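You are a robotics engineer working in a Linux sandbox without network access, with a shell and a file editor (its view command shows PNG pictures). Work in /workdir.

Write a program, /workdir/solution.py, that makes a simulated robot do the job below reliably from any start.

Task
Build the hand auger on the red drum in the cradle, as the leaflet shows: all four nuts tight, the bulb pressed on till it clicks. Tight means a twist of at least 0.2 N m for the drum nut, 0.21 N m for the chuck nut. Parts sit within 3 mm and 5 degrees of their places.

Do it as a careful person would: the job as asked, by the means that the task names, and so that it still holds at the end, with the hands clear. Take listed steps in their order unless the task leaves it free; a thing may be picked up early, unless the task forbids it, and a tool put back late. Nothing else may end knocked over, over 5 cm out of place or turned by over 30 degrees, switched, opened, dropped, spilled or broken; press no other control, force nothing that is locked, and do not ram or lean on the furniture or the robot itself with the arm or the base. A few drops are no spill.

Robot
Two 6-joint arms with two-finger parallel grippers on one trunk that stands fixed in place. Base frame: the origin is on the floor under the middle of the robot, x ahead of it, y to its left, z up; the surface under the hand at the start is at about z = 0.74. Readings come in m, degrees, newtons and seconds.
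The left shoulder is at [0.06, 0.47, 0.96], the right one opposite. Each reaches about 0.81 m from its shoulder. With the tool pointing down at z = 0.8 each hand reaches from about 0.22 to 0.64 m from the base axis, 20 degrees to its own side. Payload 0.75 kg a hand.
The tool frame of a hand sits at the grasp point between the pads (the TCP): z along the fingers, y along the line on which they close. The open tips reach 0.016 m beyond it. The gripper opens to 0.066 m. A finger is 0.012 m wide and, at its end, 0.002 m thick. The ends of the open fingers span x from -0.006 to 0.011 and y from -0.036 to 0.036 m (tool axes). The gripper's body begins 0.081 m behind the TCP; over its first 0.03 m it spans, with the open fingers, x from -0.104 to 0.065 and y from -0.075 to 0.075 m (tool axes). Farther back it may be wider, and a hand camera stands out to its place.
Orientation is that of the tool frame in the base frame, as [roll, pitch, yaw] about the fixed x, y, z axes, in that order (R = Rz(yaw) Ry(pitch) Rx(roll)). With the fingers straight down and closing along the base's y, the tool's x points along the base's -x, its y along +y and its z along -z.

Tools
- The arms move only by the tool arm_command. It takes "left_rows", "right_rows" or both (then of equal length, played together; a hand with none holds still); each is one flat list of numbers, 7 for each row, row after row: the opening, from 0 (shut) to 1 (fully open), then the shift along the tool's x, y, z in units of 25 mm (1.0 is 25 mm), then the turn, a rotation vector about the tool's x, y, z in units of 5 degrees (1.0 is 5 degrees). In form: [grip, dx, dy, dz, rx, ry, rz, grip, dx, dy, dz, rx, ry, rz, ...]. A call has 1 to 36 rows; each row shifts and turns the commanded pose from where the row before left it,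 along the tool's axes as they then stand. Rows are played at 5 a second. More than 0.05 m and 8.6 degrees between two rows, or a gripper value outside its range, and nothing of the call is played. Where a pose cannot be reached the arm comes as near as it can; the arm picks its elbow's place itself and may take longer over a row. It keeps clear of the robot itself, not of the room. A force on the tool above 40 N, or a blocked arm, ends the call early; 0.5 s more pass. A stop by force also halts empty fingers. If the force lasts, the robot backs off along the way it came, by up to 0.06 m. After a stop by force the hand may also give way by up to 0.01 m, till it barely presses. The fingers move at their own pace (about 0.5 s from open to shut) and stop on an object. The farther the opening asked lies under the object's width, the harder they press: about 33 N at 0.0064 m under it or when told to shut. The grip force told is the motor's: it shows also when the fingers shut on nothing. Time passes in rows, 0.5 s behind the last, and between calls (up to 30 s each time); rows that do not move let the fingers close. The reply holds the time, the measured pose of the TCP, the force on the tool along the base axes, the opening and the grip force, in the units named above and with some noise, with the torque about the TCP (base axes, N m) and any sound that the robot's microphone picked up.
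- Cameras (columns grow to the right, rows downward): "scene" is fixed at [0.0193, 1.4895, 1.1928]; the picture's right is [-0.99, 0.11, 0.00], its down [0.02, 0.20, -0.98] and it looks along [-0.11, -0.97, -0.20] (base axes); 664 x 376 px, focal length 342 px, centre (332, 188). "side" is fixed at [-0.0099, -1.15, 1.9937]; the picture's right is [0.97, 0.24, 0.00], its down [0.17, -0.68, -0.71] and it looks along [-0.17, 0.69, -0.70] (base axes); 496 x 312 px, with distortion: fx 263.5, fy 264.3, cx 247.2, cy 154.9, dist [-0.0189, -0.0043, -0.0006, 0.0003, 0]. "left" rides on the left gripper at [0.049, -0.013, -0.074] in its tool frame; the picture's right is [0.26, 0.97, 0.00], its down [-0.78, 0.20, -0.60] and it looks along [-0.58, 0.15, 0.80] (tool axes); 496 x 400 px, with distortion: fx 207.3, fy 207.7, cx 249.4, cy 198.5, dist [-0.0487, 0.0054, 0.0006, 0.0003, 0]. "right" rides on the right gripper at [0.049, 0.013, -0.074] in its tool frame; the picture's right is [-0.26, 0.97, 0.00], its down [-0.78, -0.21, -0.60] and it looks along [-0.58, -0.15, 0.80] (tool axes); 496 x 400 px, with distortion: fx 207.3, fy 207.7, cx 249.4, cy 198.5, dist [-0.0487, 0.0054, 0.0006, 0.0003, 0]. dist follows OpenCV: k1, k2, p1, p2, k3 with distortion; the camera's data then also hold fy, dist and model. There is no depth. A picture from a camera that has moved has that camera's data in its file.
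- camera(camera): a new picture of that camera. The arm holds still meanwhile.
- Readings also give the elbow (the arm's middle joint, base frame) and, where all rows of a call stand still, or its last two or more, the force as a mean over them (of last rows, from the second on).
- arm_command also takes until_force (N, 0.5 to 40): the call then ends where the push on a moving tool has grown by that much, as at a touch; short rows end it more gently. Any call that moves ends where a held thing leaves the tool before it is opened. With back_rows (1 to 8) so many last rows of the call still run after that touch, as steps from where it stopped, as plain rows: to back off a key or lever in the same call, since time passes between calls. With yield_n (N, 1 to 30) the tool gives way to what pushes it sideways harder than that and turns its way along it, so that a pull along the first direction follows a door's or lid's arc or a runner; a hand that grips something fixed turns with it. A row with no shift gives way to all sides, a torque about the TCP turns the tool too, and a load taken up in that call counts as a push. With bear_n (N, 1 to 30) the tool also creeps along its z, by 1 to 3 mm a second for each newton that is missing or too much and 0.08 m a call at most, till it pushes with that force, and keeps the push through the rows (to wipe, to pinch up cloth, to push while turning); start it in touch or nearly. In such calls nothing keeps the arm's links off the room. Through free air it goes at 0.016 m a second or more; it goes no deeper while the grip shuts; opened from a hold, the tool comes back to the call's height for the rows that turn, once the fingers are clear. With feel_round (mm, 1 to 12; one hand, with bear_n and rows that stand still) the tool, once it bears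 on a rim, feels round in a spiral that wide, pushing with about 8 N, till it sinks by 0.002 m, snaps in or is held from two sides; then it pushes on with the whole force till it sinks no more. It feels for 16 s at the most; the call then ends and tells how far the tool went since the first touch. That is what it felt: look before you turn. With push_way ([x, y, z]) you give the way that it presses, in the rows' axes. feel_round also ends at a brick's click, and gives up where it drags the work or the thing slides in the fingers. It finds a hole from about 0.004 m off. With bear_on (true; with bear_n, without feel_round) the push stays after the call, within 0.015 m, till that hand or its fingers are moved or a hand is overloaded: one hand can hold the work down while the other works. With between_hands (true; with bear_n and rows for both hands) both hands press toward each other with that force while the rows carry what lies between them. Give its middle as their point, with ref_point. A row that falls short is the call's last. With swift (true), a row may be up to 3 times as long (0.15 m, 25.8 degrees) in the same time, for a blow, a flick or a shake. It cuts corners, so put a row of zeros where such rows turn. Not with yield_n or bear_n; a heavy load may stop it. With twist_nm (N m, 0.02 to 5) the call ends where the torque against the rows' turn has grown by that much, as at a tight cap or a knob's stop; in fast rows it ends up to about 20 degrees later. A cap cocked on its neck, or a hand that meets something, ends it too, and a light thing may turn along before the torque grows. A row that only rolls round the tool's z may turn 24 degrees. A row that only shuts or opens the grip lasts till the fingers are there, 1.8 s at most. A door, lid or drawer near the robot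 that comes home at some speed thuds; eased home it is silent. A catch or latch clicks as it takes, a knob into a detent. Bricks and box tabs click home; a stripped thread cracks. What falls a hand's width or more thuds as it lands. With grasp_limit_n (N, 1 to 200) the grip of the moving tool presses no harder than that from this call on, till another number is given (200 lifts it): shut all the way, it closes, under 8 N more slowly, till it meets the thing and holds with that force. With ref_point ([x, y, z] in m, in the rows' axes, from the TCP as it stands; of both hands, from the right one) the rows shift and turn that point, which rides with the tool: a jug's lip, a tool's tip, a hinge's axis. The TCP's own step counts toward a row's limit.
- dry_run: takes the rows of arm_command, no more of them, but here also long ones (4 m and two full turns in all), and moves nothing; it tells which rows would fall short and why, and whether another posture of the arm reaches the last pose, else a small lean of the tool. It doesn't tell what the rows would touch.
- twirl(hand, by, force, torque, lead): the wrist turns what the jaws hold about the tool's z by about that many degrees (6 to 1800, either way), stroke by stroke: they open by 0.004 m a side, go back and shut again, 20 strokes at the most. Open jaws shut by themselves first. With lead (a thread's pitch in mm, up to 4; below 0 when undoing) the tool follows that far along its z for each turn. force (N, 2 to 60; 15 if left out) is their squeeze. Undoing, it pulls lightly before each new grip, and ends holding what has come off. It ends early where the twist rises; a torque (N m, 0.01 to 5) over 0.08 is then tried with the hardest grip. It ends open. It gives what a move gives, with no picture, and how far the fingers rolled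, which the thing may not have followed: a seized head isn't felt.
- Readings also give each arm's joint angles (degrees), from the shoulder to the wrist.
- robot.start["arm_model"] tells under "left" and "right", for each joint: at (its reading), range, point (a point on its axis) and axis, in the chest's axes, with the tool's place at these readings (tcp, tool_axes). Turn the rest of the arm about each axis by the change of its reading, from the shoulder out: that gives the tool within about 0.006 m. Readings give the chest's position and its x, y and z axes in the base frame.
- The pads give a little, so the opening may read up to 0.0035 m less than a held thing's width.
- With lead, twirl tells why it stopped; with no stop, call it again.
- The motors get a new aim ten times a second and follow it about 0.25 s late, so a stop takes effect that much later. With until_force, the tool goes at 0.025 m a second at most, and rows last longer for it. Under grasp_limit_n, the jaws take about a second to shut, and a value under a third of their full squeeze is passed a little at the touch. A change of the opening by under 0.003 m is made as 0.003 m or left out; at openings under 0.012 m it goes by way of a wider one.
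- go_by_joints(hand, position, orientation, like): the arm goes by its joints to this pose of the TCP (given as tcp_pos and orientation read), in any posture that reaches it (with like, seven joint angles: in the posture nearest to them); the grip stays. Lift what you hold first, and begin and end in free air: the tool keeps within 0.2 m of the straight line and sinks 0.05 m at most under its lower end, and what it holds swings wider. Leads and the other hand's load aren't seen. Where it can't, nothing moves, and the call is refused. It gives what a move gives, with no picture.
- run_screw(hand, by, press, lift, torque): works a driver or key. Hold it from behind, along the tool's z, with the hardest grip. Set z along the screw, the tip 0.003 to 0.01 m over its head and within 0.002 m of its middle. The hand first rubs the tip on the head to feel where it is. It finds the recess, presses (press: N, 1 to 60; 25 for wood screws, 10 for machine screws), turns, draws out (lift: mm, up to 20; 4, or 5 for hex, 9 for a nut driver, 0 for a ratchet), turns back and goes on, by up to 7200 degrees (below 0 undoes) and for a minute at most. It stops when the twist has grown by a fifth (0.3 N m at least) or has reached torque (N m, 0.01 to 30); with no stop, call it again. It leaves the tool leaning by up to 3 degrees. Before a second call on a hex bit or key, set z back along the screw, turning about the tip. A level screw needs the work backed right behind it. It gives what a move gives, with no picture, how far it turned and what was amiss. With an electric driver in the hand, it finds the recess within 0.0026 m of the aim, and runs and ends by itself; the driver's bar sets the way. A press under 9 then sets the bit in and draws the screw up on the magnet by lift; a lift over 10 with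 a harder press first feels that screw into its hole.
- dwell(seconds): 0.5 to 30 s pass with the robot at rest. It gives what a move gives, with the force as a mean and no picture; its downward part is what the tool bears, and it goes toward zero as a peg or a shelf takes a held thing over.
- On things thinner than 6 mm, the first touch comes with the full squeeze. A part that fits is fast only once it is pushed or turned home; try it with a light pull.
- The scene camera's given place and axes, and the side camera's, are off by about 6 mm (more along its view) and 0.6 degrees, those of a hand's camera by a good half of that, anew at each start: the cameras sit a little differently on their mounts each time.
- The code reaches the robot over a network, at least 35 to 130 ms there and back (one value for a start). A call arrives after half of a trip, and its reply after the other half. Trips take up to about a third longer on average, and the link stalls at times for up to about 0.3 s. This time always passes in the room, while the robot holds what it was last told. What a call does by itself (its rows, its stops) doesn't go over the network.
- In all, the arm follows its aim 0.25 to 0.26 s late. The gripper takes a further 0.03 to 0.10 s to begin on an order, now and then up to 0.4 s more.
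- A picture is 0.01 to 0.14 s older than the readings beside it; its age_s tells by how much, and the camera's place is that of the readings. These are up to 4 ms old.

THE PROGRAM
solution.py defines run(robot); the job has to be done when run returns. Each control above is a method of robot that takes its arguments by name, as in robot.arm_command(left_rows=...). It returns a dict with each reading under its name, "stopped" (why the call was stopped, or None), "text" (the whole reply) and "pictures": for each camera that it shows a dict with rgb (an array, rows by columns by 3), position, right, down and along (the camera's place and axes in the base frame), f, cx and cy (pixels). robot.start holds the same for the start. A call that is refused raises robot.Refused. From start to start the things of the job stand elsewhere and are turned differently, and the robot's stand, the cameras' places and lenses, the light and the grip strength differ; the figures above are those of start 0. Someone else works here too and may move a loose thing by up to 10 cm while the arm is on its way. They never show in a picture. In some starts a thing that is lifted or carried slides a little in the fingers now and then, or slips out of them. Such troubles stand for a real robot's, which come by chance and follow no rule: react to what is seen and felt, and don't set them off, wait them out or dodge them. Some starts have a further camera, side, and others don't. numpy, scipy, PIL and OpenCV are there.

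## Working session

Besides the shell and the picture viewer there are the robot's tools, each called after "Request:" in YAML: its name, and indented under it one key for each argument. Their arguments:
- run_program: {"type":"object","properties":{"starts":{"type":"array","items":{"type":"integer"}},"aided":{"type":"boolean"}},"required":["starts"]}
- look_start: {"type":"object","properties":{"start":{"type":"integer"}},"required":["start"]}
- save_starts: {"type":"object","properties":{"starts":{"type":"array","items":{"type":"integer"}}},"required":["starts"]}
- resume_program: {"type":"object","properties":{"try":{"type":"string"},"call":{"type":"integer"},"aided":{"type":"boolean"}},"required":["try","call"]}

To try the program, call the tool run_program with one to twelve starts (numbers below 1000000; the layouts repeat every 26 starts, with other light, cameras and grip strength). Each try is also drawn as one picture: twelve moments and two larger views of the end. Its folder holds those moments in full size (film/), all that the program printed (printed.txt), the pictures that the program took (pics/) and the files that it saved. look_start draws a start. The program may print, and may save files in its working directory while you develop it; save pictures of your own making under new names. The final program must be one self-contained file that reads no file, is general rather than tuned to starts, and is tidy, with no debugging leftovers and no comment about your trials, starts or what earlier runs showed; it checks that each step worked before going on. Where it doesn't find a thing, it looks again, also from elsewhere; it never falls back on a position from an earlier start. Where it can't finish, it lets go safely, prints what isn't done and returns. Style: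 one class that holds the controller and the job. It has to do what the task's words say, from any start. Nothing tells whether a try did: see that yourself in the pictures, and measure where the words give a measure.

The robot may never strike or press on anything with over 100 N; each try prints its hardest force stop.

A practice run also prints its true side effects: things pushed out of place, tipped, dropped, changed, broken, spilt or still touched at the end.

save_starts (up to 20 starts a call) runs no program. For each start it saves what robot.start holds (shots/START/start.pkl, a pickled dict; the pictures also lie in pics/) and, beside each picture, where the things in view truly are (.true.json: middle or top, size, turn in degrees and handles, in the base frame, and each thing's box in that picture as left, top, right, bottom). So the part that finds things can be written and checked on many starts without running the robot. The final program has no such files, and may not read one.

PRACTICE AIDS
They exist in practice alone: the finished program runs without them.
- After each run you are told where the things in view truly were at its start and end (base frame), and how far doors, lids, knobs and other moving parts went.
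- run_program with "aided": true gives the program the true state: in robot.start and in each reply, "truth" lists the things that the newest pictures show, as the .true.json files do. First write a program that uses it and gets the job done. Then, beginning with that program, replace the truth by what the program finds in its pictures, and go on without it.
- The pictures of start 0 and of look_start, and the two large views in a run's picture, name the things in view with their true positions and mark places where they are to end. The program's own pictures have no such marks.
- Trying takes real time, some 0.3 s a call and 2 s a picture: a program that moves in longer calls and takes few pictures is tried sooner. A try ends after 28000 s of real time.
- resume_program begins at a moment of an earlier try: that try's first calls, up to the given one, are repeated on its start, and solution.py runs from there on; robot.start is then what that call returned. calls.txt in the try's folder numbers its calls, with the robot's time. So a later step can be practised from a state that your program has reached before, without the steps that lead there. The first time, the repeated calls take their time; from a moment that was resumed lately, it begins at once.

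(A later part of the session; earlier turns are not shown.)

```bash
cd /workdir; cat dev/job_2.py dev/job_3.py
```

```text
    # ------------------------------------------------------------ putting parts on the drum

    def add(self, thing, seat):
        """Counts a part as built in, at a place in the drum's frame."""
        thing.seat, thing.place = seat, self.drum.place @ seat

    def built(self, but):
        """The shape of what has been built, without the coil."""
        return [solid for thing in self.things if thing.seat is not None and thing.kind is not COIL and thing is not but
                for solid in placed(thing.kind.shape, thing.seat)]

    def post_witness(self, arm, target):
        """Brings the other hand's camera to where it sees a point from the side; tells that arm, or None."""
        other = self.other(arm)
        self.set_grip(other, OPENING, 0)
        ahead = heading(self.tool(arm)[:3, 1]) - 90
        for swing in sorted((-30, -15, 0, 15, 30), key=lambda s: abs(wrap(heading(target - other.shoulder) + s - ahead - 90, 180))):
            tool = self.vantage(other, target, swing, 42, 0, np.array([-0.02, 0, 0.085]))
            if tool is not None and np.linalg.norm(tool[:3, 3] - target) < 0.2:
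                self.travel(other, tool, alone=False)
                return other
        return None

    def inspect(self, arm, witness=None, part=None):
        """Fits the drum's place as an arm reckons it and the cable's place in the drum.

        With them goes the held part's place in the fingers, or else the seat of a part that has been put on.
        """
        views = [self.look(looker) for looker in (arm, witness) if looker]
        tool, shape, thing, middle = self.tool(arm), self.built(part), arm.held, pose(self.drum.place[:3, 3] + UP * 0.1)
        coil = next((other for other in self.things if other.kind is COIL and other.seat is not None), None)
        fingers = [(FINGERS[k], tool @ pose([0, side * arm.opening / 2, 0])) for k, side in enumerate((1, -1))]

        def layout(x):
            drum, items = nudged(self.drum.place, x), []
            bodies = [(shape, drum)] + ([(CABLE, drum @ pose([*x[6:8], coil.seat[2, 3]]))] if coil else [])
            bodies += [(thing.kind.shape, tool @ self.regrasped(thing, x[8:14]))] if thing else []
            bodies += [(part.kind.shape, drum @ nudged(part.seat, x[8:14]))] if part else []
            for view in views:
                eye = inverse(view.pose if view.arm is arm else nudged(middle, x[14:]) @ inverse(middle) @ view.pose)
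                seen = [(solids, eye @ place) for solids, place in bodies]
                screens = view.screens + [(solids, eye @ place) for solids, place in fingers if view.arm is not arm]
                items += [(view, *body, screens + [other for other in seen if other is not body]) for body in seen]
            return items

        loose = [0.3 * MM, 0.3 * MM, 3 * MM, 0.3, 0.3, 3] if part else [MM, 0.4 * MM, MM, 0.5, 1, 0.5]
        slack = min(CABLE_SLACK.get(other.kind.name, 2 * MM) for other in self.things if other.seat is not None)
        spread = [2 * MM] * 3 + [0.4, 0.4, 2] + [slack] * 2 + loose + [3 * MM] * 3 + [0.5] * 3
        start, found = np.zeros(20), None
        start[6:8] = np.clip(coil.seat[:2, 3], -slack, slack) if coil else 0
        if witness:
            view, solids, place, screens = next(item for item in layout(start) if item[0].arm is witness)
            shift = best_shift(view, contour(view, solids, place, screens, 4), 14)[0]
            start[14:17] = -view.pose[:3, :2] @ shift * place[2, 3] / view.focal[0]
        for yaw in (0, -2.5, 2.5):
            start[5] = yaw
            result = fit(layout, spread, (7, 5, 3, 2, 1.5, 1.5), start)
            found = result if found is None or result.scores[0] > found.scores[0] else found
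            if found.scores[0] > 0.6:
                break
        if thing:
            thing.grasp = self.regrasped(thing, found.x[8:14])
        if part:
            self.add(part, nudged(part.seat, found.x[8:14] * [0, 0, 1, 0, 0, 1]))
        if coil:
            self.add(coil, pose([*found.x[6:8], coil.seat[2, 3]]))
        found.site = nudged(self.drum.place, found.x)
        return found

    def on_cable(self, seat):
        """A seat moved sideways onto the cable."""
        coil = next(thing for thing in self.things if thing.kind is COIL)
        return pose([*coil.seat[:2, 3], seat[2, 3]], seat[:3, :3])

    def dock(self, arm, witness, seat, level, depth, cable=False, mouth=0.0, turning=(0.5, 0.5, 0.5)):
        """Lines the held part up above a level where it meets something, and lowers it past that by some depth.

        The seat is its place in the drum's frame, the level a height above that, and the mouth the height on the part that
        meets the other thing. It tells the tool's pose for the part on its seat.
        """
        thing, site = arm.held, self.drum.place
        for attempt in range(8):
            if attempt or -self.miss(arm, site @ seat @ inverse(thing.grasp), PAD)[2] > level + 0.012:
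                self.line(arm, pose(UP * (level + 0.006)) @ site @ seat @ inverse(thing.grasp), 0.012)
            site = self.inspect(arm, witness).site
            seat = self.on_cable(seat) if cable else seat
            goal, point = site @ seat @ inverse(thing.grasp), carry(thing.grasp, UP * mouth)
            goal = pose(polar(0.3 * MM * max(attempt - 1, 0), heading(goal[:3, 1]) + 90 + 160 * attempt)) @ goal
            self.settle(arm, pose(UP * (level + 0.003)) @ goal, point, 0.4 * MM, turning=turning)
            left = self.lower(arm, pose(UP * (level - depth)) @ goal, point, 0.005)
            if left < depth - 0.004:
                return goal
        raise Trouble(f'the {thing.kind.name} does not go on')

    def target(self, thing):
        """The goal of a part on the drum."""
        step = thing.step
        return self.goal(thing, self.drum.place @ step.seat, step.low, step.high, thing.kind is GRIP)

    def present(self, thing):
        """Fetches a part and holds it above its seat; tells the arm, and the seat turned as the part is."""
        goal = self.target(thing)
        arm = self.fetch(thing, goal)
        return arm, thing.step.seat @ self.bring(arm, goal)

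    def seat_coil(self, thing):
        arm, seat = self.present(thing)
        tool, foot = self.drum.place @ seat @ inverse(thing.grasp), thing.grasp[:3, 3]
        for attempt in range(5):
            self.line(arm, pose(UP * 0.026) @ tool, 0.008)
            self.gauge_grasp(arm)
            tool = pose(polar(1.5 * MM * (attempt > 1), 120 * attempt)) @ self.drum.place @ seat @ inverse(thing.grasp)
            self.settle(arm, pose(UP * 0.026) @ tool, foot, 0.7 * MM, 2 * MM)
            if self.lower(arm, pose(-UP * 0.005) @ tool, foot) < 0.011:
                self.release(arm, self.drum.place @ seat, 0.025)
                return self.add(thing, seat)
        raise Trouble('the coil does not go into the drum')

    def seat_cover(self, thing):
        arm, seat = self.present(thing)
        witness = self.post_witness(arm, self.drum.place[:3, 3] + UP * 0.07)
        tool = self.dock(arm, witness, seat, 0.13, 0.055, True, 0.06)
        self.lower(arm, pose(UP * 0.03) @ tool, thing.grasp[:3, 3])
        tool = self.dock(arm, witness, seat, 0.0205, 0.01, turning=(0.5, 0.5, 1.5))
        if self.lower(arm, pose(-UP * 0.004) @ tool, thing.grasp[:3, 3], 0.008) > 0.007:
            raise Trouble('the cover does not sit on the drum')
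        self.release(arm, self.drum.place, 0.012)
        self.add(thing, np.eye(4))

    def slide_on(self, thing, level, cable=False):
        """Puts a part over the cable and slides it down to its seat; it fits tightly from a level above the drum's rim on."""
        arm, seat = self.present(thing)
        witness = self.post_witness(arm, self.drum.place[:3, 3] + UP * (level - 0.015))
        tool = self.dock(arm, witness, seat, level - seat[2, 3], 0.009, cable)
        body, space = hand_points(arm.side, thing.kind.width + 0.008), self.space(arm)
        heights = np.arange(0, thing.step.low, 0.002)
        low = next((z for z in heights if clearance(space, pose(UP * z) @ tool[None], body) > 2 * MM), thing.step.low)
        self.lower(arm, pose(UP * (low or -0.004)) @ tool, thing.grasp[:3, 3], 0.012)
        self.release(arm, self.drum.place @ seat)
        self.add(thing, self.on_cable(seat) if cable else seat)

    def swing_handle(self, thing):
        """Pushes the pistol grip's handle round with the shut fingers till it points as in the leaflet."""
        for _ in range(6):
            self.view_work(thing)
            now = heading(thing.seat[:3, 0])
            if abs(wrap(HANDLE - now)) < 2.5:
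                return
            best = (np.inf,)
            for arm, swing, tilt, sweep in product(self.arms, (-30, 0, 30), (10, 25, 40, 50), (wrap(HANDLE - now), (HANDLE - now) % 360)):
                behind = now - np.sign(sweep) * 11.5
                angles = np.linspace(behind - np.sign(sweep) * 7, behind + np.clip(sweep, -100, 100), 3 + int(min(abs(sweep), 100) / 5))
                azimuth = heading(self.drum.place[:3, 3] - arm.shoulder) + swing
                path = np.array([hand_at(carry(self.drum.place, polar(0.085, angle, thing.seat[2, 3] + 0.024)), TIP, azimuth, tilt)
                                 for angle in angles])
                cost = self.stance(arm, path[None], 0, self.space(arm, [thing]))[0] + abs(sweep) / 100 + tilt / 50
                if misses(carry(inverse(thing.place) @ path[0], hand_points(arm.side, 0)), GRIP.posts):
                    best = min(best, (cost, arm, path, np.clip(sweep, -100, 100)), key=lambda way: way[0])
            if best[0] == np.inf:
                break
            _, arm, path, sweep = best
            self.set_grip(arm, 0, 0)
            self.travel(arm, pose(UP * 0.025) @ path[0])
            self.line(arm, path[0], 0.01)
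            self.settle(arm, path[0], TIP, MM, tries=2)
            self.follow(arm, [self.joints(arm, tool) for tool in path[1:]], 0.008)
            self.line(arm, pose(UP * 0.025 + 0.004 * unit((path[-2] - path[-1])[:3, 3])) @ self.tool(arm), 0.012)
            self.add(thing, thing.seat @ pose(rotation=turn('z', sweep)))
        raise Trouble('the pistol grip does not point as in the leaflet')

    def view_work(self, thing):
        """Looks at a part that has been put on and fits its seat."""
        arm = min(self.arms, key=lambda arm: np.linalg.norm(arm.shoulder - thing.place[:3, 3]) + 0.1 * arm.parked)
        self.set_grip(arm, OPENING, 0)
        for swing, tilt in product((0, 20, -20), (35, 50)):
            tool = self.vantage(arm, thing.place[:3, 3], swing, tilt, 0, np.array([-0.02, 0, 0.1]))
            if tool is not None:
                self.travel(arm, tool)
                return self.inspect(arm, part=thing)
        raise Trouble(f'the {thing.kind.name} cannot be looked at')

    def bear(self, arm, tool, point, forces, give):
        """Pushes down at a pose with growing forces till something snaps; tells whether it did, or None if the tool slid off."""
        q, snapped = self.joints(arm, tool), False
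        for force in forces:
            self.drive(arm, [(q, -UP * (force - 2)), (q, -UP * force)], 2)
            miss = self.miss(arm, tool, point)
            self.say('   push', force, mm(miss[:3]), self.reply[arm.name + '_force'], notes(self))
            snapped = any(sound in self.reply['text'] for sound in ('snap', 'click'))
            if snapped or np.linalg.norm(miss[:3]) > give:
                snapped = snapped or None
                break
        self.drive(arm, [(arm.q, -UP * force * share) for share in (0.6, 0.3, 0)])
        return snapped

    def set_bulb(self, thing):
        """Sets the bulb on the cable's end, and tries with a light push that it is borne there."""
        arm, seat = self.present(thing)
        witness = self.post_witness(arm, self.drum.place[:3, 3] + UP * (CABLE_TOP - 0.02))
        for _ in range(3):
            tool = self.dock(arm, witness, seat, CABLE_TOP - seat[2, 3], 0.006, True)
            if self.bear(arm, pose(UP * 0.0025) @ tool, thing.grasp[:3, 3], (3, 5), 0.005) is not None:
                self.release(arm, self.drum.place @ seat)
                return self.add(thing, self.on_cable(pose(UP * 0.0025) @ seat))
            self.line(arm, pose(UP * 0.022) @ tool, 0.008)
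            self.gauge_grasp(arm)
        raise Trouble('the bulb does not go onto the cable')

    def press_bulb(self, thing):
        """Pushes on the bulb's top with the shut fingertips till it clicks."""
        top, best = UP * BULB.shape[0].outline[-1, 1], (np.inf,)
        for arm, swing, tilt in product(self.arms, (0, -25, 25), (15, 25, 35, 45, 55)):
            azimuth = heading(thing.place[:3, 3] - arm.shoulder) + swing
            path = np.array([hand_at(carry(thing.place, top) + UP * rise, TIP, azimuth, tilt) for rise in (0, 0.03)])
            cost = self.stance(arm, path[None], 0, self.space(arm, [thing]))[0] + tilt / 40 + abs(swing) / 50
            best = min(best, (cost, arm, azimuth, tilt), key=lambda way: way[0])
        if best[0] == np.inf:
            raise Trouble('the bulb is out of reach')
        _, arm, azimuth, tilt = best
        for _ in range(3):
            self.set_grip(arm, 0.03, 0)
            self.travel(arm, hand_at(carry(thing.place, top) + UP * 0.012, TIP, azimuth, tilt))
            site = self.inspect(arm, self.post_witness(arm, thing.place[:3, 3]), thing).site
            tool = hand_at(carry(site @ thing.seat, top), TIP, azimuth, tilt)
            self.set_grip(arm, 0, 0)
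            self.settle(arm, pose(UP * 0.004) @ tool, TIP, 0.7 * MM)
            snapped = self.bear(arm, tool, TIP, range(4, 31, 3), 0.006)
            self.line(arm, pose(UP * 0.025) @ tool, 0.01)
            if snapped:
                return self.add(thing, self.on_cable(thing.step.seat))
        raise Trouble('the bulb does not click on')

    # ------------------------------------------------------------ turning nuts

    def start_nut(self, thing):
        """Sets a drum nut on its stud, where it slides down to the start of its thread."""
        arm, seat = self.present(thing)
        self.dock(arm, None, seat, 0.015, 0.012)
        self.release(arm, self.drum.place @ seat, 0.006)
        self.add(thing, pose(UP * 0.0055) @ thing.step.seat)

    def plan_roll(self, thing):
        """The arm, and the facing, lean and side of a finger's flank, that best roll a drum nut along its rim."""
        top = carry(self.drum.place, [*thing.seat[:2, 3], STUD_TOP])
        outward, best = heading(top - self.drum.place[:3, 3]), (np.inf,)
        ways = list(product(outward + np.arange(-60, 61, 5), (-56, -52, -48, -44, -40, 40, 44, 48, 52, 56), (1, -1)))
        paths = np.array([[flank_at(top + polar(NUT.width / 2, facing) + polar(along, facing - 90), facing, lean, side)
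                           for along in np.sign(lean) * np.array([-0.011, 0.015])] for facing, lean, side in ways])
        for arm in self.arms:
            costs = self.stance(arm, paths, 0, self.space(arm, [thing]))
            costs += [3 * abs(np.cos(np.radians(facing - heading(top - arm.shoulder)))) + abs(abs(lean) - 48) / 20
                      for facing, lean, _ in ways]
            best = min(best, (costs.min(), arm, *ways[costs.argmin()]), key=lambda way: way[0])
        if best[0] == np.inf:
            raise Trouble('a drum nut is out of reach')
        return best[1:]

    def roll_nut(self, thing):
        """Runs a drum nut down its stud by stroking its rim with the flank of the shut fingers."""
        arm, facing, lean, side = self.plan_roll(thing)
        first, last = sorted(np.sign(lean) * np.array([-0.011, 0.015]))
        site, push = self.drum.place, -polar(5.5, facing)

        def tool(along, gap, rise=0.0):
            top = carry(site, [*thing.seat[:2, 3], STUD_TOP + rise])
            return flank_at(top + polar(NUT.width / 2 + gap, facing) + polar(along, facing - 90), facing, lean, side)

        self.set_grip(arm, 0, 0)
        self.travel(arm, tool(first, 0.008, 0.025))
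        site = self.inspect(arm, part=thing).site
        self.line(arm, tool(first, 0.007), 0.01)
        self.settle(arm, tool(first, 0.005), FLANK * [1, side, 1], MM, tries=2)
        cycle = [(first, -0.002, push / 2)] + [(along, -0.002, push) for along in np.linspace(first, last, 4)]
        cycle += [(last, 0.003, 0.0)] + [(along, 0.005, 0.0) for along in np.linspace(last, first, 3)]
        cycle = [(self.joints(arm, tool(along, gap)), force) for along, gap, force in cycle]
        for _ in range(3 + int(np.clip(thing.seat[2, 3] - NUT_SEAT, 0, 0.007) / 0.0008)):
            self.drive(arm, 3 * cycle)
            self.rebase(arm, cycle[-1][0], 0.3)
        self.line(arm, tool(first, 0.01, 0.025), 0.012)
        self.add(thing, pose([*thing.seat[:2, 3], NUT_SEAT]))

    def plan_pinch(self, thing, middle, point, shortest, longest, tips, tilts=(0, 8, 16, 25, 32, 39, 45, 50)):
        """The (cost, arm, tilt, azimuths) of the best clockwise stroke of the fingers about an upright axis."""
        best, spaces = (np.inf,), {arm.name: self.space(arm, [thing]) for arm in self.arms}
        for arm, tilt in product(self.arms, tilts):
            azimuths = heading(middle - arm.shoulder) + np.arange(150, -151, -3)
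            tools = np.array([[hand_at(middle, point, azimuth, tilt)] for azimuth in azimuths])
            costs = self.stance(arm, tools, thing.kind.width + 0.005, spaces[arm.name], tips)
            for count in range(shortest // 3 + 1, longest // 3 + 2):
                worst = np.lib.stride_tricks.sliding_window_view(costs, count).max(1)
                cost = worst.min() + tilt / 30 + 4 * np.log(longest / (3 * count - 3))
                best = min(best, (cost, arm, tilt, azimuths[worst.argmin():][:count]), key=lambda way: way[0])
        return best

    def twist(self, arm):
        """The clockwise twist on what the fingers hold, from the last joint's torque."""
        along = self.tool(arm)[:3, 2]
        return (self.reply[arm.name + '_ft_torque'] @ along + 0.07) / along[2]

    def stroke(self, arm, path, push, width, rows):
        """Grips a nut and turns it along some joint readings; tells the highest twist felt after each few rows."""
        self.set_grip(arm, 0, 3)
        peak = 0.0
        for first in range(0, len(path), rows):
            if arm.opening < width - 0.003 or not self.drive(arm, [(q, push) for q in path[first:first + rows]]):
                break
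            peak = max(peak, self.twist(arm))
            if peak > 0.35:
                break
        return peak

    def tighten_nut(self, thing):
        """Tightens a drum nut with the fingertips; where the cover is in their way, they slide down it to the nut."""
        top = carry(self.drum.place, [*thing.seat[:2, 3], STUD_TOP])
        ways = [(*self.plan_pinch(thing, top - UP * depth, TIP, 9, 27, tips), aim, push)
                for depth, tips, aim, push in ((0.008, MM, 0.007, 0.0), (0.0025, -MM, 0.005, -3 * UP))]
        way = ways[ways[1][0] + 3 < ways[0][0]]
        if way[0] == np.inf:
            raise Trouble('a drum nut is out of reach')
        _, arm, tilt, azimuths, depth, push = way
        azimuths = np.linspace(azimuths[0], azimuths[-1], len(azimuths) // 2 + 2)

        def tool(azimuth, rise):
            return hand_at(top + UP * rise + polar(MM, azimuth), TIP, azimuth, tilt)

        self.set_grip(arm, NUT.width + 0.006, 0)
        self.travel(arm, tool(azimuths[0], 0.012))
        peaks = []
        while len(peaks) < 3 or len(peaks) < 8 and sorted(peaks)[-2] < 0.25:
            self.line(arm, tool(azimuths[0], 0.005), 0.01)
            top = carry(self.inspect(arm, part=thing).site, [*thing.seat[:2, 3], STUD_TOP])
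            if thing.seat[2, 3] > NUT_SEAT + 0.8 * MM or len(peaks) == 4 and max(peaks) < 0.12:
                break
            self.settle(arm, tool(azimuths[0], 0.003), TIP, 0.7 * MM, tries=3)
            self.drive(arm, [(self.joints(arm, tool(azimuths[0], -rise)), push) for rise in (MM, depth, depth)])
            peaks.append(self.stroke(arm, [self.joints(arm, tool(azimuth, -depth)) for azimuth in azimuths[1:]], push, NUT.width, 1))
            self.set_grip(arm, NUT.width + 0.006)
            self.line(arm, pose(UP * (depth + 0.006)) @ self.tool(arm), 0.008)
        self.line(arm, pose(UP * 0.02) @ self.tool(arm), 0.012)
        return max(peaks, default=0.0)

    def screw_chuck(self, thing):
        """Screws the chuck nut down, stroke by stroke, till it is tight."""
        middle = self.drum.place[:3, 3] + UP * (SHOULDER + 0.02)
        cost, *way = self.plan_pinch(thing, middle, PAD, 30, 180, 2 * MM)
        if cost == np.inf:
            raise Trouble('the chuck nut is out of reach')
        arm, tilt, azimuths = way
        azimuths, opening = azimuths[::2], CHUCK.width + 0.012
        self.set_grip(arm, opening, 0)
        self.travel(arm, hand_at(middle + UP * HOVER, PAD, azimuths[0], tilt))
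        self.line(arm, hand_at(middle, PAD, azimuths[0], tilt), 0.012)
        middle = carry(self.inspect(arm, part=thing).site, UP * (SHOULDER + 0.02))
        path = [self.joints(arm, hand_at(middle, PAD, azimuth, tilt)) for azimuth in azimuths]
        turned, peak = 0, 0.0
        while peak < 0.3 and turned < 3500:
            self.settle(arm, self.tool(arm, path[0]), PAD, MM, tries=2)
            peak = self.stroke(arm, path[1:], -1.5 * UP, CHUCK.width, 3)
            turned += azimuths[0] - azimuths[-1]
            self.set_grip(arm, opening)
            self.follow(arm, [q for q in path if wrap(heading(self.tool(arm, q)[:3, 1]) - heading(self.tool(arm)[:3, 1])) > 0][::-1] or path[:1])
            self.inspect(arm, part=thing)
        return peak
```

```bash
cd /workdir; cat dev/harness.py dev/e14.py; cat tmp/rp.py tmp/loc.py tmp/ed.py tmp/f.sh
```

```text
import os; os.environ["OMP_NUM_THREADS"]=os.environ["OPENBLAS_NUM_THREADS"]="1"

import pickle, time, sys, os, json, glob
np.set_printoptions(precision=2, suppress=True, linewidth=170)
KINDS = {k.name: k for k in (DRUM, COIL, COVER, RING, GRIP, COLLET, NUT, CHUCK, BULB)}
NAMES = {'auger drum': DRUM, 'cable coil': COIL, 'drum cover': COVER, 'thrust ring': RING, 'pistol grip': GRIP, 'cable collet': COLLET,
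         'drum nut': NUT, 'chuck nut': CHUCK, 'auger bulb': BULB}
def notes(j): return [l for l in j.reply['text'].split('\n') if l and not l.startswith(('left_', 'right_', 'chest', 'clock', 'left joints', 'right joints', 'taken', 'stopped', 'stops so'))]
class Spy:
    def __init__(s, robot, calls=0):
        s.robot = robot; s.start = robot.start; s.Refused = robot.Refused; s.calls = calls; s.log = []; s.truth = robot.start.get('truth'); s.tag = ''
    def __getattr__(s, name):
        def call(**kw):
            r = getattr(s.robot, name)(**kw); s.calls += 1
            if r.get('truth') is not None and name == 'camera': s.truth = r['truth']
            s.log.append(dict(n=s.calls, name=name, kw=kw, tag=s.tag, r={k: v for k, v in r.items() if k not in ('pictures',)}))
            if r.get('stopped'): print(f'  [{s.calls}] stopped:', r['stopped'][:150], flush=True)
            elif name != 'camera' and 'short' in r.get('text', ''): print(f'  [{s.calls}] short:', [l[:150] for l in r['text'].split('\n') if 'short' in l], flush=True)
            for l in r.get('text', '').split('\n'):
                if 'sound' in l or 'heard' in l: print(f'  [{s.calls}]', l[:150], flush=True)
            return r
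        return call
def mm(v): return (np.asarray(v) * 1000).round(1)
def r2(v): return np.round(v, 2)
class Dev(Job):
    def __init__(s, robot):
        s.views = []; s.t0 = time.time(); s.c0 = time.process_time(); super().__init__(Spy(robot))
    def look(s, arm):
        v = super().look(arm); v.n = s.robot.calls; v.tag = s.robot.tag; v.truth = s.robot.truth
        w = Bag(**vars(v)); w.rgb = v.rgb.astype(np.uint8); w.arm = arm.name; w.screens = None; w.tool = s.tool(arm); w.mount = arm.mount; w.offsets = arm.offsets
        w.things = [(t.kind.name, t.place.copy()) for t in s.things]; w.held = arm.held and (arm.held.kind.name, arm.held.grasp.copy())
        with open('views.pkl', 'ab') as f: pickle.dump(w, f)
        return v
    def say(s, *a): print(f'[{s.robot.calls} {s.reply["clock"]:.0f}s {time.time() - s.t0:.0f} {time.process_time() - s.c0:.0f}]', *a, flush=True)
    def dump(s): pickle.dump(s.robot.log, open('log.pkl', 'wb'))
    def mark(s, name):
        d = {k: v for k, v in vars(s).items() if k not in ('robot', 'views', 'reply', 'fitted', 'overview', 'clutter')}
        pickle.dump((s.robot.calls, d), open(f'state_{name}.pkl', 'wb')); s.say('MARK', name); s.dump()
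    @classmethod
    def resume(c, robot, path):
        s = c.__new__(c); calls, d = pickle.load(open(path, 'rb')); vars(s).update(d); s.robot = Spy(robot, calls); s.t0 = time.time(); s.c0 = time.process_time(); s.sense(robot.start)
        for t in s.things:
            t.kind = KINDS.get(t.kind.name, t.kind)
            if not hasattr(t, 'seat'): t.seat = np.eye(4) if t.kind is DRUM else None
        for a in s.arms:
            if not hasattr(a, 'parked'): a.parked = False
        if hasattr(s, 'make_clutter'): s.make_clutter()
        for t in s.things:
            if hasattr(t, 'hold'): t.hold = min(t.kind.holds, key=lambda w: abs(w.tools - t.hold.tools).sum())
        return s
    def seed(s, truth):
        s.junk = []; s.things = []
        for t in truth:
            if t['name'] in NAMES: s.things.append(Bag(kind=NAMES[t['name']], place=place_of(t), seat=None))
            elif t['name'] != 'leaflet' and 'foot_top_z' in t and t['foot_top_z'][1] < .95 and t['foot_top_z'][0] > .73: s.junk.append((np.array(t['centre']), t['size'], t['yaw'], t['foot_top_z'][1] - .01 * (t['name'] == 'auger parts board')))
        s.things = [t for k, t in enumerate(s.things) if t.kind is NUT or not any(o.kind is t.kind for o in s.things[k + 1:])]
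        s.drum = s.thing(DRUM); s.drum.seat = np.eye(4)
    def thing(s, kind, k=0): return [t for t in s.things if t.kind is kind][k]
    def tru(s, kind, at=None):
        c = [t for t in s.robot.truth or [] if NAMES.get(t['name']) is kind]
        if not c: return None
        t = min(c, key=lambda t: np.linalg.norm(np.array(t['centre']) - (0 if at is None else at)))
        return t['centre'], t['yaw'], t['tilt'], t['foot_top_z']
    def plan(s, thing, goal, *a):
        r = super().plan(thing, goal, *a); W = thing.place @ r.grasp
        s.say('plan', thing.kind.name, mm(thing.place[:3, 3]), r.arm.name, 'cost', r2(r.cost), 'hold', [w is r.way for w in thing.kind.holds].index(True), 'tilt', round(np.degrees(np.arctan2(W[2, 0], W[2, 2])) % 360 - 180), 'az', round(wrap(heading(W[:3, 1]) - 90)), 'direct' if r.target is goal else ('via', mm(r.target.place[:3, 3]), r2(r.target.place[:3, 2]))); return r
    def refine(s, thing, *a, **k):
        p = thing.place[:3, 3]; f = super().refine(thing, *a, **k); s.say('  refine', mm(thing.place[:3, 3] - p), 'lean', r2(np.degrees(thing.place[:2, 2])), r2(f.scores), 'err', mm(f.error[:3])); return f
    def gauge_grasp(s, arm):
        f = super().gauge_grasp(arm); W = s.tool(arm) @ arm.held.grasp
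        s.say('  grasp', mm(f.x[:3]), r2(f.x[3:]), r2(f.score), 'open', arm.opening, s.reply[arm.name + '_grip_force'], 'lean', r2(np.degrees(W[:2, 2])), 'true', (s.tru(arm.held.kind, W[:3, 3]) or [0] * 3)[2]); return f
    def inspect(s, arm, witness=None, part=None):
        f = super().inspect(arm, witness, part); x = f.x
        s.say('  inspect', mm(x[:3]), x[3:6].round(1), 'cable', mm(x[6:8]), 'part', mm(x[8:11]), x[11:14].round(1), *(('wit', mm(x[14:17])) if witness else ()), r2(f.scores), *(('seat', mm(part.seat[2, 3]), s.tru(part.kind, part.place[:3, 3])) if part else ())); return f
    def settle(s, arm, tool, point=PAD, *a, **k):
        r = super().settle(arm, tool, point, *a, **k); s.last_settle = mm(s.miss(arm, tool, point)[:3]); return r
    def lower(s, arm, goal, point, *a):
        r = super().lower(arm, goal, point, *a); s.say('  lower', s.last_settle if hasattr(s, 'last_settle') else '', '->', mm(s.miss(arm, goal, point)[:3]), 'foot z', mm((s.tool(arm) @ arm.held.grasp)[2, 3] - s.drum.place[2, 3]), 'F', s.reply[arm.name + '_force']); return r
    def bring(s, arm, goal):
        r = super().bring(arm, goal); s.say('  bring az', round(heading(s.tool(arm)[:3, 1]) - 90), 'q', arm.q.round(), 'turned', round(heading(r[:3, 0]))); return r
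    def stroke(s, arm, *a):
        s.tw = []; r = super().stroke(arm, *a); s.say('  stroke', r2(s.tw), 'open', arm.opening); return r
    def twist(s, arm):
        r = super().twist(arm); s.tw.append(r); return r
    def plan_roll(s, thing):
        r = super().plan_roll(thing); s.say('  plan roll', r[0].name, r2(r[1:])); return r
    def plan_pinch(s, *a):
        r = super().plan_pinch(*a); s.say('  plan pinch', r2(r[0]), *((r[1].name, r[2], r[3][[0, -1]].round()) if len(r) > 1 else ())); return r
    def report(s, arm, *kinds):
        s.look(arm); s.say('TRUE', *[(k.name, s.tru(k, s.drum.place[:3, 3])) for k in kinds])
def union(truths):
    out = []
    for T in truths:
        for t in T:
            if not any(o['name'] == t['name'] and np.allclose(o['centre'], t['centre'], atol=.004) for o in out): out.append(t)
    return out
class Aided(Dev):
    junk = []
    def seed(s, truth): super().seed(truth); s.make_clutter()
    def make_clutter(s):
        s.clutter = bare_space(); xy = np.stack(np.meshgrid(GRID[0], GRID[1], indexing='ij'), -1)
        for c, size, yaw, top in s.junk:
            p = (abs((xy - c[:2]) @ turn('z', yaw)[:2, :2]) - np.array(size[:2]) / 2).max(2).astype(np.float32); m = p < FAR
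            s.clutter[m] = np.minimum(s.clutter[m], np.maximum(p[m][:, None], GRID[2] - np.float32(top)))
        s.parts = []
        for st in STEPS:
            t = next((t for t in s.things if t.kind is st.kind and not any(t is p for p in s.parts)), None)
            if t: t.step = st; s.parts.append(t)
    def find(s, thing):
        p = thing.place[:3, 3]; arm = min(s.arms, key=lambda a: np.linalg.norm((a.shoulder - p)[:2])); h = thing.kind.posts[:, 4].max()
        s.set_grip(arm, OPENING, 0)
        T = next(T for T in (s.vantage(arm, p + UP * h * .3, sw, ti, 0, np.array([-.02, 0, .075 + .35 * h])) for sw, ti in ((0, 20), (0, 0), (0, -15), (0, 35), (20, 35), (-20, 35), (0, 50))) if T is not None)
        s.travel(arm, T); v = s.look(arm)
        c = [place_of(x) for x in s.robot.truth if NAMES.get(x['name']) is thing.kind and x['centre'][2] < .85 and x['foot_top_z'][0] < .77]
        if c: thing.place = min(c, key=lambda q: np.linalg.norm(q[:3, 3] - p))
        s.say('find', thing.kind.name, 'moved', mm(thing.place[:3, 3] - p)); s.refine(thing, [v], (.006, .006, .002))
def layout_of(start):
    return next(i for i in range(26) if np.allclose(pickle.load(open(f'/workdir/shots/{i}/start.pkl', 'rb'))['left_tcp_pos'], start['left_tcp_pos'], atol=.001))
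def place_of(t):
    k = NAMES[t['name']]; c = np.array(t['centre']); p = np.r_[c[:2], t['foot_top_z'][0]]; yaw = t['yaw']
    if k is DRUM: return pose([c[0] - .012, c[1], RIM])
    if k is COVER: yaw += 90; p -= polar(.012, yaw)
    if k is GRIP: p -= polar(.0475, yaw)
    if t['tilt'] > 60: R = max((turn('z', yaw) @ turn('x', s * t['tilt']) for s in (1, -1)), key=lambda R: R[:2, 2] @ ((-1, -1) if k is COLLET else (1, 1))); return pose(c - R[:, 2] * t['size'][2] / 2, R)
    return pose(p, turn('z', yaw))
def run(robot):
    import traceback
    out = sys.stdout; sys.stdout = open('out.txt', 'w', buffering=1)
    j = begin(robot)
    try: main(j)
    except Exception: traceback.print_exc(file=sys.stdout); print('CRASH', file=out)
    finally: j.dump(); j.say('end'); sys.stdout = out
def begin(robot): return Aided(robot)
def calibrate(j):
    L,R=j.arms; j.park(R); j.robot.tag='cam'
    for a in (L,R): j.gauge_camera(a)
    j.seed(pickle.load(open([d for d in sorted(glob.glob(f'/workdir/runs/04[345]_start{layout_of(j.robot.start)}/truth.pkl'))][-1],'rb'))); j.robot.tag='gauge'
    for a in (R,L): j.gauge_arm(a)
    j.mark('gauged')
def attempt(j,name,f,*a,fatal=True):
    import traceback
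    j.robot.tag=name; j.say('=====',name)
    try: r=f(*a); j.say('result',r)
    except Exception:
        traceback.print_exc(file=sys.stdout)
        if fatal or any(a.held for a in j.arms): raise
    j.mark(name)
def probe(j,thing,z,point,tips,longest):
    mid=carry(j.drum.place,[*thing.seat[:2,3],z]); w=j.plan_pinch(thing,mid,point,24,longest,tips,(0,))
    if w[0]==np.inf: return
    _,arm,tilt,az=w; op=thing.kind.width+.008
    j.set_grip(arm,op,0); j.travel(arm,hand_at(mid+UP*.03,point,az[0],0)); j.line(arm,hand_at(mid+UP*.014,point,az[0],0),.01)
    mid=carry(j.inspect(arm,part=thing).site,[*thing.seat[:2,3],z])
    j.settle(arm,hand_at(mid+UP*.012,point,az[0],0),point,.7*MM)
    for k in range(2):
        j.line(arm,hand_at(mid,point,az[0],0),.01); j.settle(arm,hand_at(mid,point,az[0],0),point,.7*MM,tries=2)
        j.set_grip(arm,0,4); o=[]
        for a in az[1:]:
            j.drive(arm,[(j.joints(arm,hand_at(mid,point,a,0)),0.)]); o.append((arm.q[5],j.reply[arm.name+'_ft_torque'][2],arm.opening*1000))
        o=np.array(o); j.say('PROBE',thing.kind.name,j.reply[arm.name+'_grip_force'],'\n  q6',(o[:,0]-o[0,0]).round(),'\n  tq',o[:,1],'\n  op',o[:,2])
        j.set_grip(arm,op); o=[]
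        for a in az[::-1][::4]:
            j.drive(arm,[(j.joints(arm,hand_at(mid,point,a,0)),0.)]); o.append(j.reply[arm.name+'_ft_torque'][2])
        j.look(arm); j.say('  back',np.array(o),j.tru(thing.kind,thing.place[:3,3]),j.tru(DRUM))
    if thing.kind is CHUCK:
        j.sense(j.robot.twirl(hand=arm.name,by=180,force=60,torque=.6,lead=1.5)); j.reckon(arm); j.say('TWIRL',notes(j)); arm.grip=min(arm.opening/OPENING,1)
        j.look(arm); j.say('  after',j.tru(thing.kind,thing.place[:3,3]),j.tru(DRUM))
    j.line(arm,pose(UP*.03)@j.tool(arm),.01)
def main(j):
    calibrate(j); coil,cover,n0,n1,n2,ring,grip,collet,chuck,bulb=j.parts
    attempt(j,'gather',j.gather)
    attempt(j,'coil',j.seat_coil,coil)
    attempt(j,'cover',j.seat_cover,cover)
    for k,n in enumerate((n0,n1,n2)):
        attempt(j,f'start{k}',j.start_nut,n,fatal=False)
        if n.seat is not None: attempt(j,f'roll{k}',j.roll_nut,n,fatal=False)
    for k,n in enumerate((n0,n1,n2)):
        if n.seat is not None:
            attempt(j,f'tight{k}',j.tighten_nut,n,fatal=False)
            attempt(j,f'probe{k}',probe,j,n,STUD_TOP-.008,TIP,MM,60,fatal=False)
    attempt(j,'collet',j.slide_on,collet,CABLE_TOP,True)
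    attempt(j,'chuck',j.slide_on,chuck,CABLE_TOP-.03)
    attempt(j,'screw',j.screw_chuck,chuck)
    attempt(j,'probec',probe,j,chuck,SHOULDER+.02,PAD,2*MM,90,fatal=False)
    attempt(j,'bulb',j.set_bulb,bulb)
    attempt(j,'press',j.press_bulb,bulb); j.view_work(bulb)
import sys; sys.path[:0]=['/workdir/tmp','/workdir/dev']
exec(open('/workdir/dev/full.py').read()+open('/workdir/dev/harness.py').read())
from dbg import *; from tt import *
def load_views(run):
    V=[]; f=open(f'/workdir/runs/{run}/views.pkl','rb')
    while True:
        try: V.append(pickle.load(f))
        except EOFError: break
    return V
class Rb:
    Refused=Exception
def replay(run,state,C=None):
    r=Rb(); r.start=pickle.load(open(f'/workdir/shots/{int(run.split("start")[1])%26}/start.pkl','rb'))
    j=(C or Aided).resume(r,f'/workdir/runs/{run}/state_{state}.pkl'); j.V={v.n:v for v in load_views(run)}; j.queue=[]
    def look(arm):
        w=j.V[j.queue.pop(0)]; assert w.arm==arm.name; v=Bag(**vars(w)); v.rgb=w.rgb.astype(np.float32); v.arm=arm; arm.q=v.q; arm.opening=v.opening
        v.pose=j.eye(arm); v.mount=inverse(j.tool(arm))@v.pose; v.screens=list(zip(FINGERS,finger_places(arm.mount,arm.opening))); return v
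    j.look=look; return j
def arm_of(j,n): return next(a for a in j.arms if a.name==j.V[n].arm)
LAST={}
_fit=fit
def fit(layout,*a,**k):
    r=_fit(layout,*a,**k); r.items=layout(r.x); return r
def show(items,scale=480,label=None,margin=15):
    out=[]
    for v in {id(i[0]):i[0] for i in items}.values():
        out.append(overlay(v,[contour(*i) for i in items if i[0] is v],scale,margin,label=label))
    return out
def gauged(i):
    run=rundir(i).split('/')[-1]; d=pickle.load(open(rundir(i)+'/state_gauged.pkl','rb'))[1]; V=load_views(run)
    j=Job.__new__(Job)
    for v in V:
        a=next(a for a in d['arms'] if a.name==v.arm); v.rgb=v.rgb.astype(np.float32); v.arm=a; v.pose=j.eye(a,v.q); v.mount=inverse(j.tool(a,v.q))@v.pose
        v.screens=list(zip(FINGERS,finger_places(a.mount,v.opening)))
    return V,d
PAL=np.array([(0,0,0),(150,200,150),(60,110,160),(0,0,255),(0,230,255),(90,40,40),(255,255,255)],np.uint8)
def lab_img(v): return cv2.rotate(PAL[v.labels],cv2.ROTATE_180)
exec(open('/workdir/tmp/rp.py').read())
def setup(i):
    V,d=gauged(i); j=Job.__new__(Job); vars(j).update(d); j.cands=[]
    j.drum=Bag(kind=DRUM,place=d['drum'].place,seat=np.eye(4)); j.things=[j.drum]; j.parts=[Bag(kind=s.kind,step=s,seat=None,place=None) for s in STEPS]
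    V=[v for v in V if v.tag=='survey']; return j,V
def truths(i,V):
    T=union([v.truth for v in V][::-1]); return [(NAMES[t['name']],place_of(t)) for t in T if t['name'] in NAMES]
def middle(k,p): return carry(p,UP*k.posts[:,4].max()/2)
if __name__=='__main__':
  ims=[]
  for i in map(int,sys.argv[1:]):
    j,V=setup(i); t0=time.process_time(); miss=j.locate(V); T=truths(i,V); out=[]
    for t in j.parts:
        c=[p for k,p in T if k is t.kind]
        if any(t is m for m in miss): out.append(f'{t.kind.name[:3]} MISSING {t.rating:.2f}'); continue
        p=min(c,key=lambda p:np.linalg.norm((p-t.place)[:3,3])) if c else np.eye(4); e=middle(t.kind,t.place)-middle(t.kind,p); ang=np.degrees(np.arccos(np.clip(p[:3,2]@t.place[:3,2],-1,1)))
        yaw=wrap(heading(t.place[:3,0])-heading(p[:3,0]),t.kind.period) if t.kind.period else 0
        rival=max([f.rating for n,_,f in j.cands if n==t.kind.name and min(np.linalg.norm(middle(t.kind,f.place)-middle(t.kind,q)) for q in c or [p])>.015],default=0)
        bad=np.linalg.norm(e)>.009 or ang>12 or abs(yaw)>6
        out.append(f'{t.kind.name[:3]} {t.rating*100:.0f}/{rival*100:.0f}'+(f' BAD{mm(e).round()} {ang:.0f} {yaw:.0f}' if bad else f' {np.linalg.norm(e)*1000:.0f}'))
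    print(i,' | '.join(out),f'{time.process_time()-t0:.0f}s',flush=True)
    top=np.where(j.clutter<=0.0005,GRID[2]-TABLE,0).max(2); im=np.dstack([j.table*70+np.clip(top*8000,0,185),j.table*70+np.clip(top*3000,0,185),j.table*70+np.clip(top*1000,0,185)]).astype(np.uint8)
    im=np.ascontiguousarray(im)
    for t in j.things:
        for x,y,r,*_ in posts_of(t.kind,t.place): cv2.circle(im,(int((y+.7)/.004),int((x-.1)/.004)),int(r/.004),(0,0,255),1)
    im=np.ascontiguousarray(im[::-1,::-1]); cv2.putText(im,str(i),(3,12),0,.45,(0,255,255)); cv2.imwrite(f'/workdir/tmp/map{i}.png',im)
def sub(path, a, b, new):
    path='/workdir/dev/'+path; s=open(path).read(); i=s.index(a); k=s.index(b,i+1) if b else len(s)
    open(path,'w').write(s[:i]+new+s[k:])
def rep(path,a,b,n=1):
    path='/workdir/dev/'+path; s=open(path).read(); assert a in s,(path,a); open(path,'w').write(s.replace(a,b) if n==0 else s.replace(a,b,n))
#!/bin/sh
# f.sh RUN FROM TO
sed -n "/===== $2/,/MARK ${3:-$2}/p" /workdir/runs/$1/out.txt | sed -E 's/^\[([0-9]+) ([0-9]+)s [0-9]+ [0-9]+\]/\1 \2s/; s/ +/ /g; s/\[ /[/g; s/cable \[[^]]*\] //; s/np.float64//g' | grep -v "^ *File\|^ *~\|^ *\^" | cut -c1-${4:-200}
```

```bash
cd /workdir; cat dev/dbg.py tmp/tt.py tmp/vs.py; python3 -c "
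import cv2,numpy as np
ims=[cv2.imread(f'tmp/map{i}.png') for i in range(26)]
ims+= [np.zeros_like(ims[0])]*2
cv2.imwrite('tmp/a.png',np.vstack([np.hstack(ims[r*4:r*4+4]) for r in range(7)]))
print(ims[0].shape)"; ls shots/0 shots/0/pics; ls runs | tail -40
```

```text
import cv2,numpy as np,pickle,sys
sys.path.insert(0,'/workdir/dev')
np.set_printoptions(precision=3, suppress=True, linewidth=170)
def overlay(view, edgesets, scale=4, margin=15, gamma=0.8, box=None, label=None):
    pts=np.vstack([e.pixels for e in edgesets]) if edgesets else np.array([[0,0],[495,399.]])
    H,W=view.rgb.shape[:2]
    if len(pts)==0: pts=np.array([[0,0],[W-1,H-1.]])
    x0,y0=np.maximum(pts.min(0)-margin,0).astype(int); x1,y1=np.minimum(pts.max(0)+margin,[W,H]).astype(int)
    if box: x0,y0,x1,y1=box
    im=(255*(view.rgb[y0:y1,x0:x1,::-1]/255)**gamma).astype(np.uint8)
    if scale>20: scale=scale/max(im.shape[:2])
    im=cv2.resize(im,None,fx=scale,fy=scale,interpolation=cv2.INTER_CUBIC)
    for e in edgesets:
        for p,o in zip(e.pixels,e.outer):
            q=((p-[x0,y0]+0.5)*scale-0.5)
            cv2.circle(im,tuple((q*16).round().astype(int)),16 if scale>2.5 else 8,(0,255,0) if o else (255,255,0),-1,cv2.LINE_AA,4)
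    if W==496 and H==400: im=cv2.rotate(im,cv2.ROTATE_180)
    if label: cv2.putText(im,label,(3,12),0,0.45,(0,255,255),1)
    return im
def sheet(ims,out,cols=4):
    h=max(i.shape[0] for i in ims); w=max(i.shape[1] for i in ims)
    ims=[cv2.copyMakeBorder(i,0,h-i.shape[0]+2,0,w-i.shape[1]+2,0) for i in ims]
    cols=min(cols,len(ims))
    while len(ims)%cols: ims.append(np.zeros_like(ims[0]))
    cv2.imwrite(out,np.vstack([np.hstack(ims[i:i+cols]) for i in range(0,len(ims),cols)]))
def plot(series,w=380,h=280,title='',lines=True):
    im=np.full((h,w,3),255,np.uint8); P=np.vstack([np.c_[x,y] for x,y in series]); lo,hi=P.min(0),P.max(0); hi=np.maximum(hi,lo+1e-9)
    for k,(x,y) in enumerate(series):
        c=[(200,0,0),(0,0,220),(0,150,0),(0,140,200),(160,0,160),(0,0,0)][k%6]
        p=np.c_[10+(np.array(x)-lo[0])/(hi[0]-lo[0])*(w-20),h-10-(np.array(y)-lo[1])/(hi[1]-lo[1])*(h-40)].astype(np.int32)
        if lines: cv2.polylines(im,[p],False,c,1,cv2.LINE_AA)
        for q in p: cv2.circle(im,tuple(map(int,q)),2,c,-1)
    cv2.putText(im,title+' x[%.2f,%.2f] y[%.2f,%.2f]'%(lo[0],hi[0],lo[1],hi[1]),(4,14),0,0.42,(0,0,0),1)
    return im
import glob,pickle
def rundir(i): return [d for d in sorted(glob.glob(f'/workdir/runs/04[345]_start{i}')) if glob.glob(d+'/state_gauged.pkl')][-1]
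def truth(i): return pickle.load(open(rundir(i)+'/truth.pkl','rb'))
import sys; sys.path.insert(0,'/workdir/dev')
from lib import *; from dbg import *
def views(run):
    V=[]; f=open(f'/workdir/runs/{run}/views.pkl','rb')
    while True:
        try: x=pickle.load(f)
        except EOFError: break
        V+=x if isinstance(x,list) else [x]
    for v in V: v.rgb=v.rgb.astype(np.float32); v.screens=list(zip(FINGERS,finger_places(v.mount,v.opening)))
    return V
if __name__=='__main__':
    V=views(sys.argv[1]); a,b=int(sys.argv[2]),int(sys.argv[3]); sc=float(sys.argv[4]) if len(sys.argv)>4 else .75
    sheet([overlay(v,[],sc,label=f'{v.n} {v.tag}') for v in V if a<=v.n<=b],'/workdir/tmp/v.png',int(3/sc+.01))
(190, 350, 3)
shots/0:
pics
start.pkl

shots/0/pics:
000_left.json
000_left.png
000_left.true.json
000_right.json
000_right.png
000_right.true.json
000_scene.json
000_scene.png
000_scene.true.json
000_side.json
000_side.png
000_side.true.json
042_start0
043_start0
043_start1
043_start2
043_start3
043_start4
043_start5
043_start6
043_start7
043_start8
044_start10
044_start11
044_start12
044_start13
044_start14
044_start15
044_start16
044_start17
044_start18
044_start19
044_start20
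044_start9
045_start21
045_start22
045_start23
045_start24
045_start25
045_start5
046_start0
046_start13
046_start15
046_start18
046_start20
046_start7
047_start0
047_start15
047_start16
047_start18
047_start5
047_start6
```

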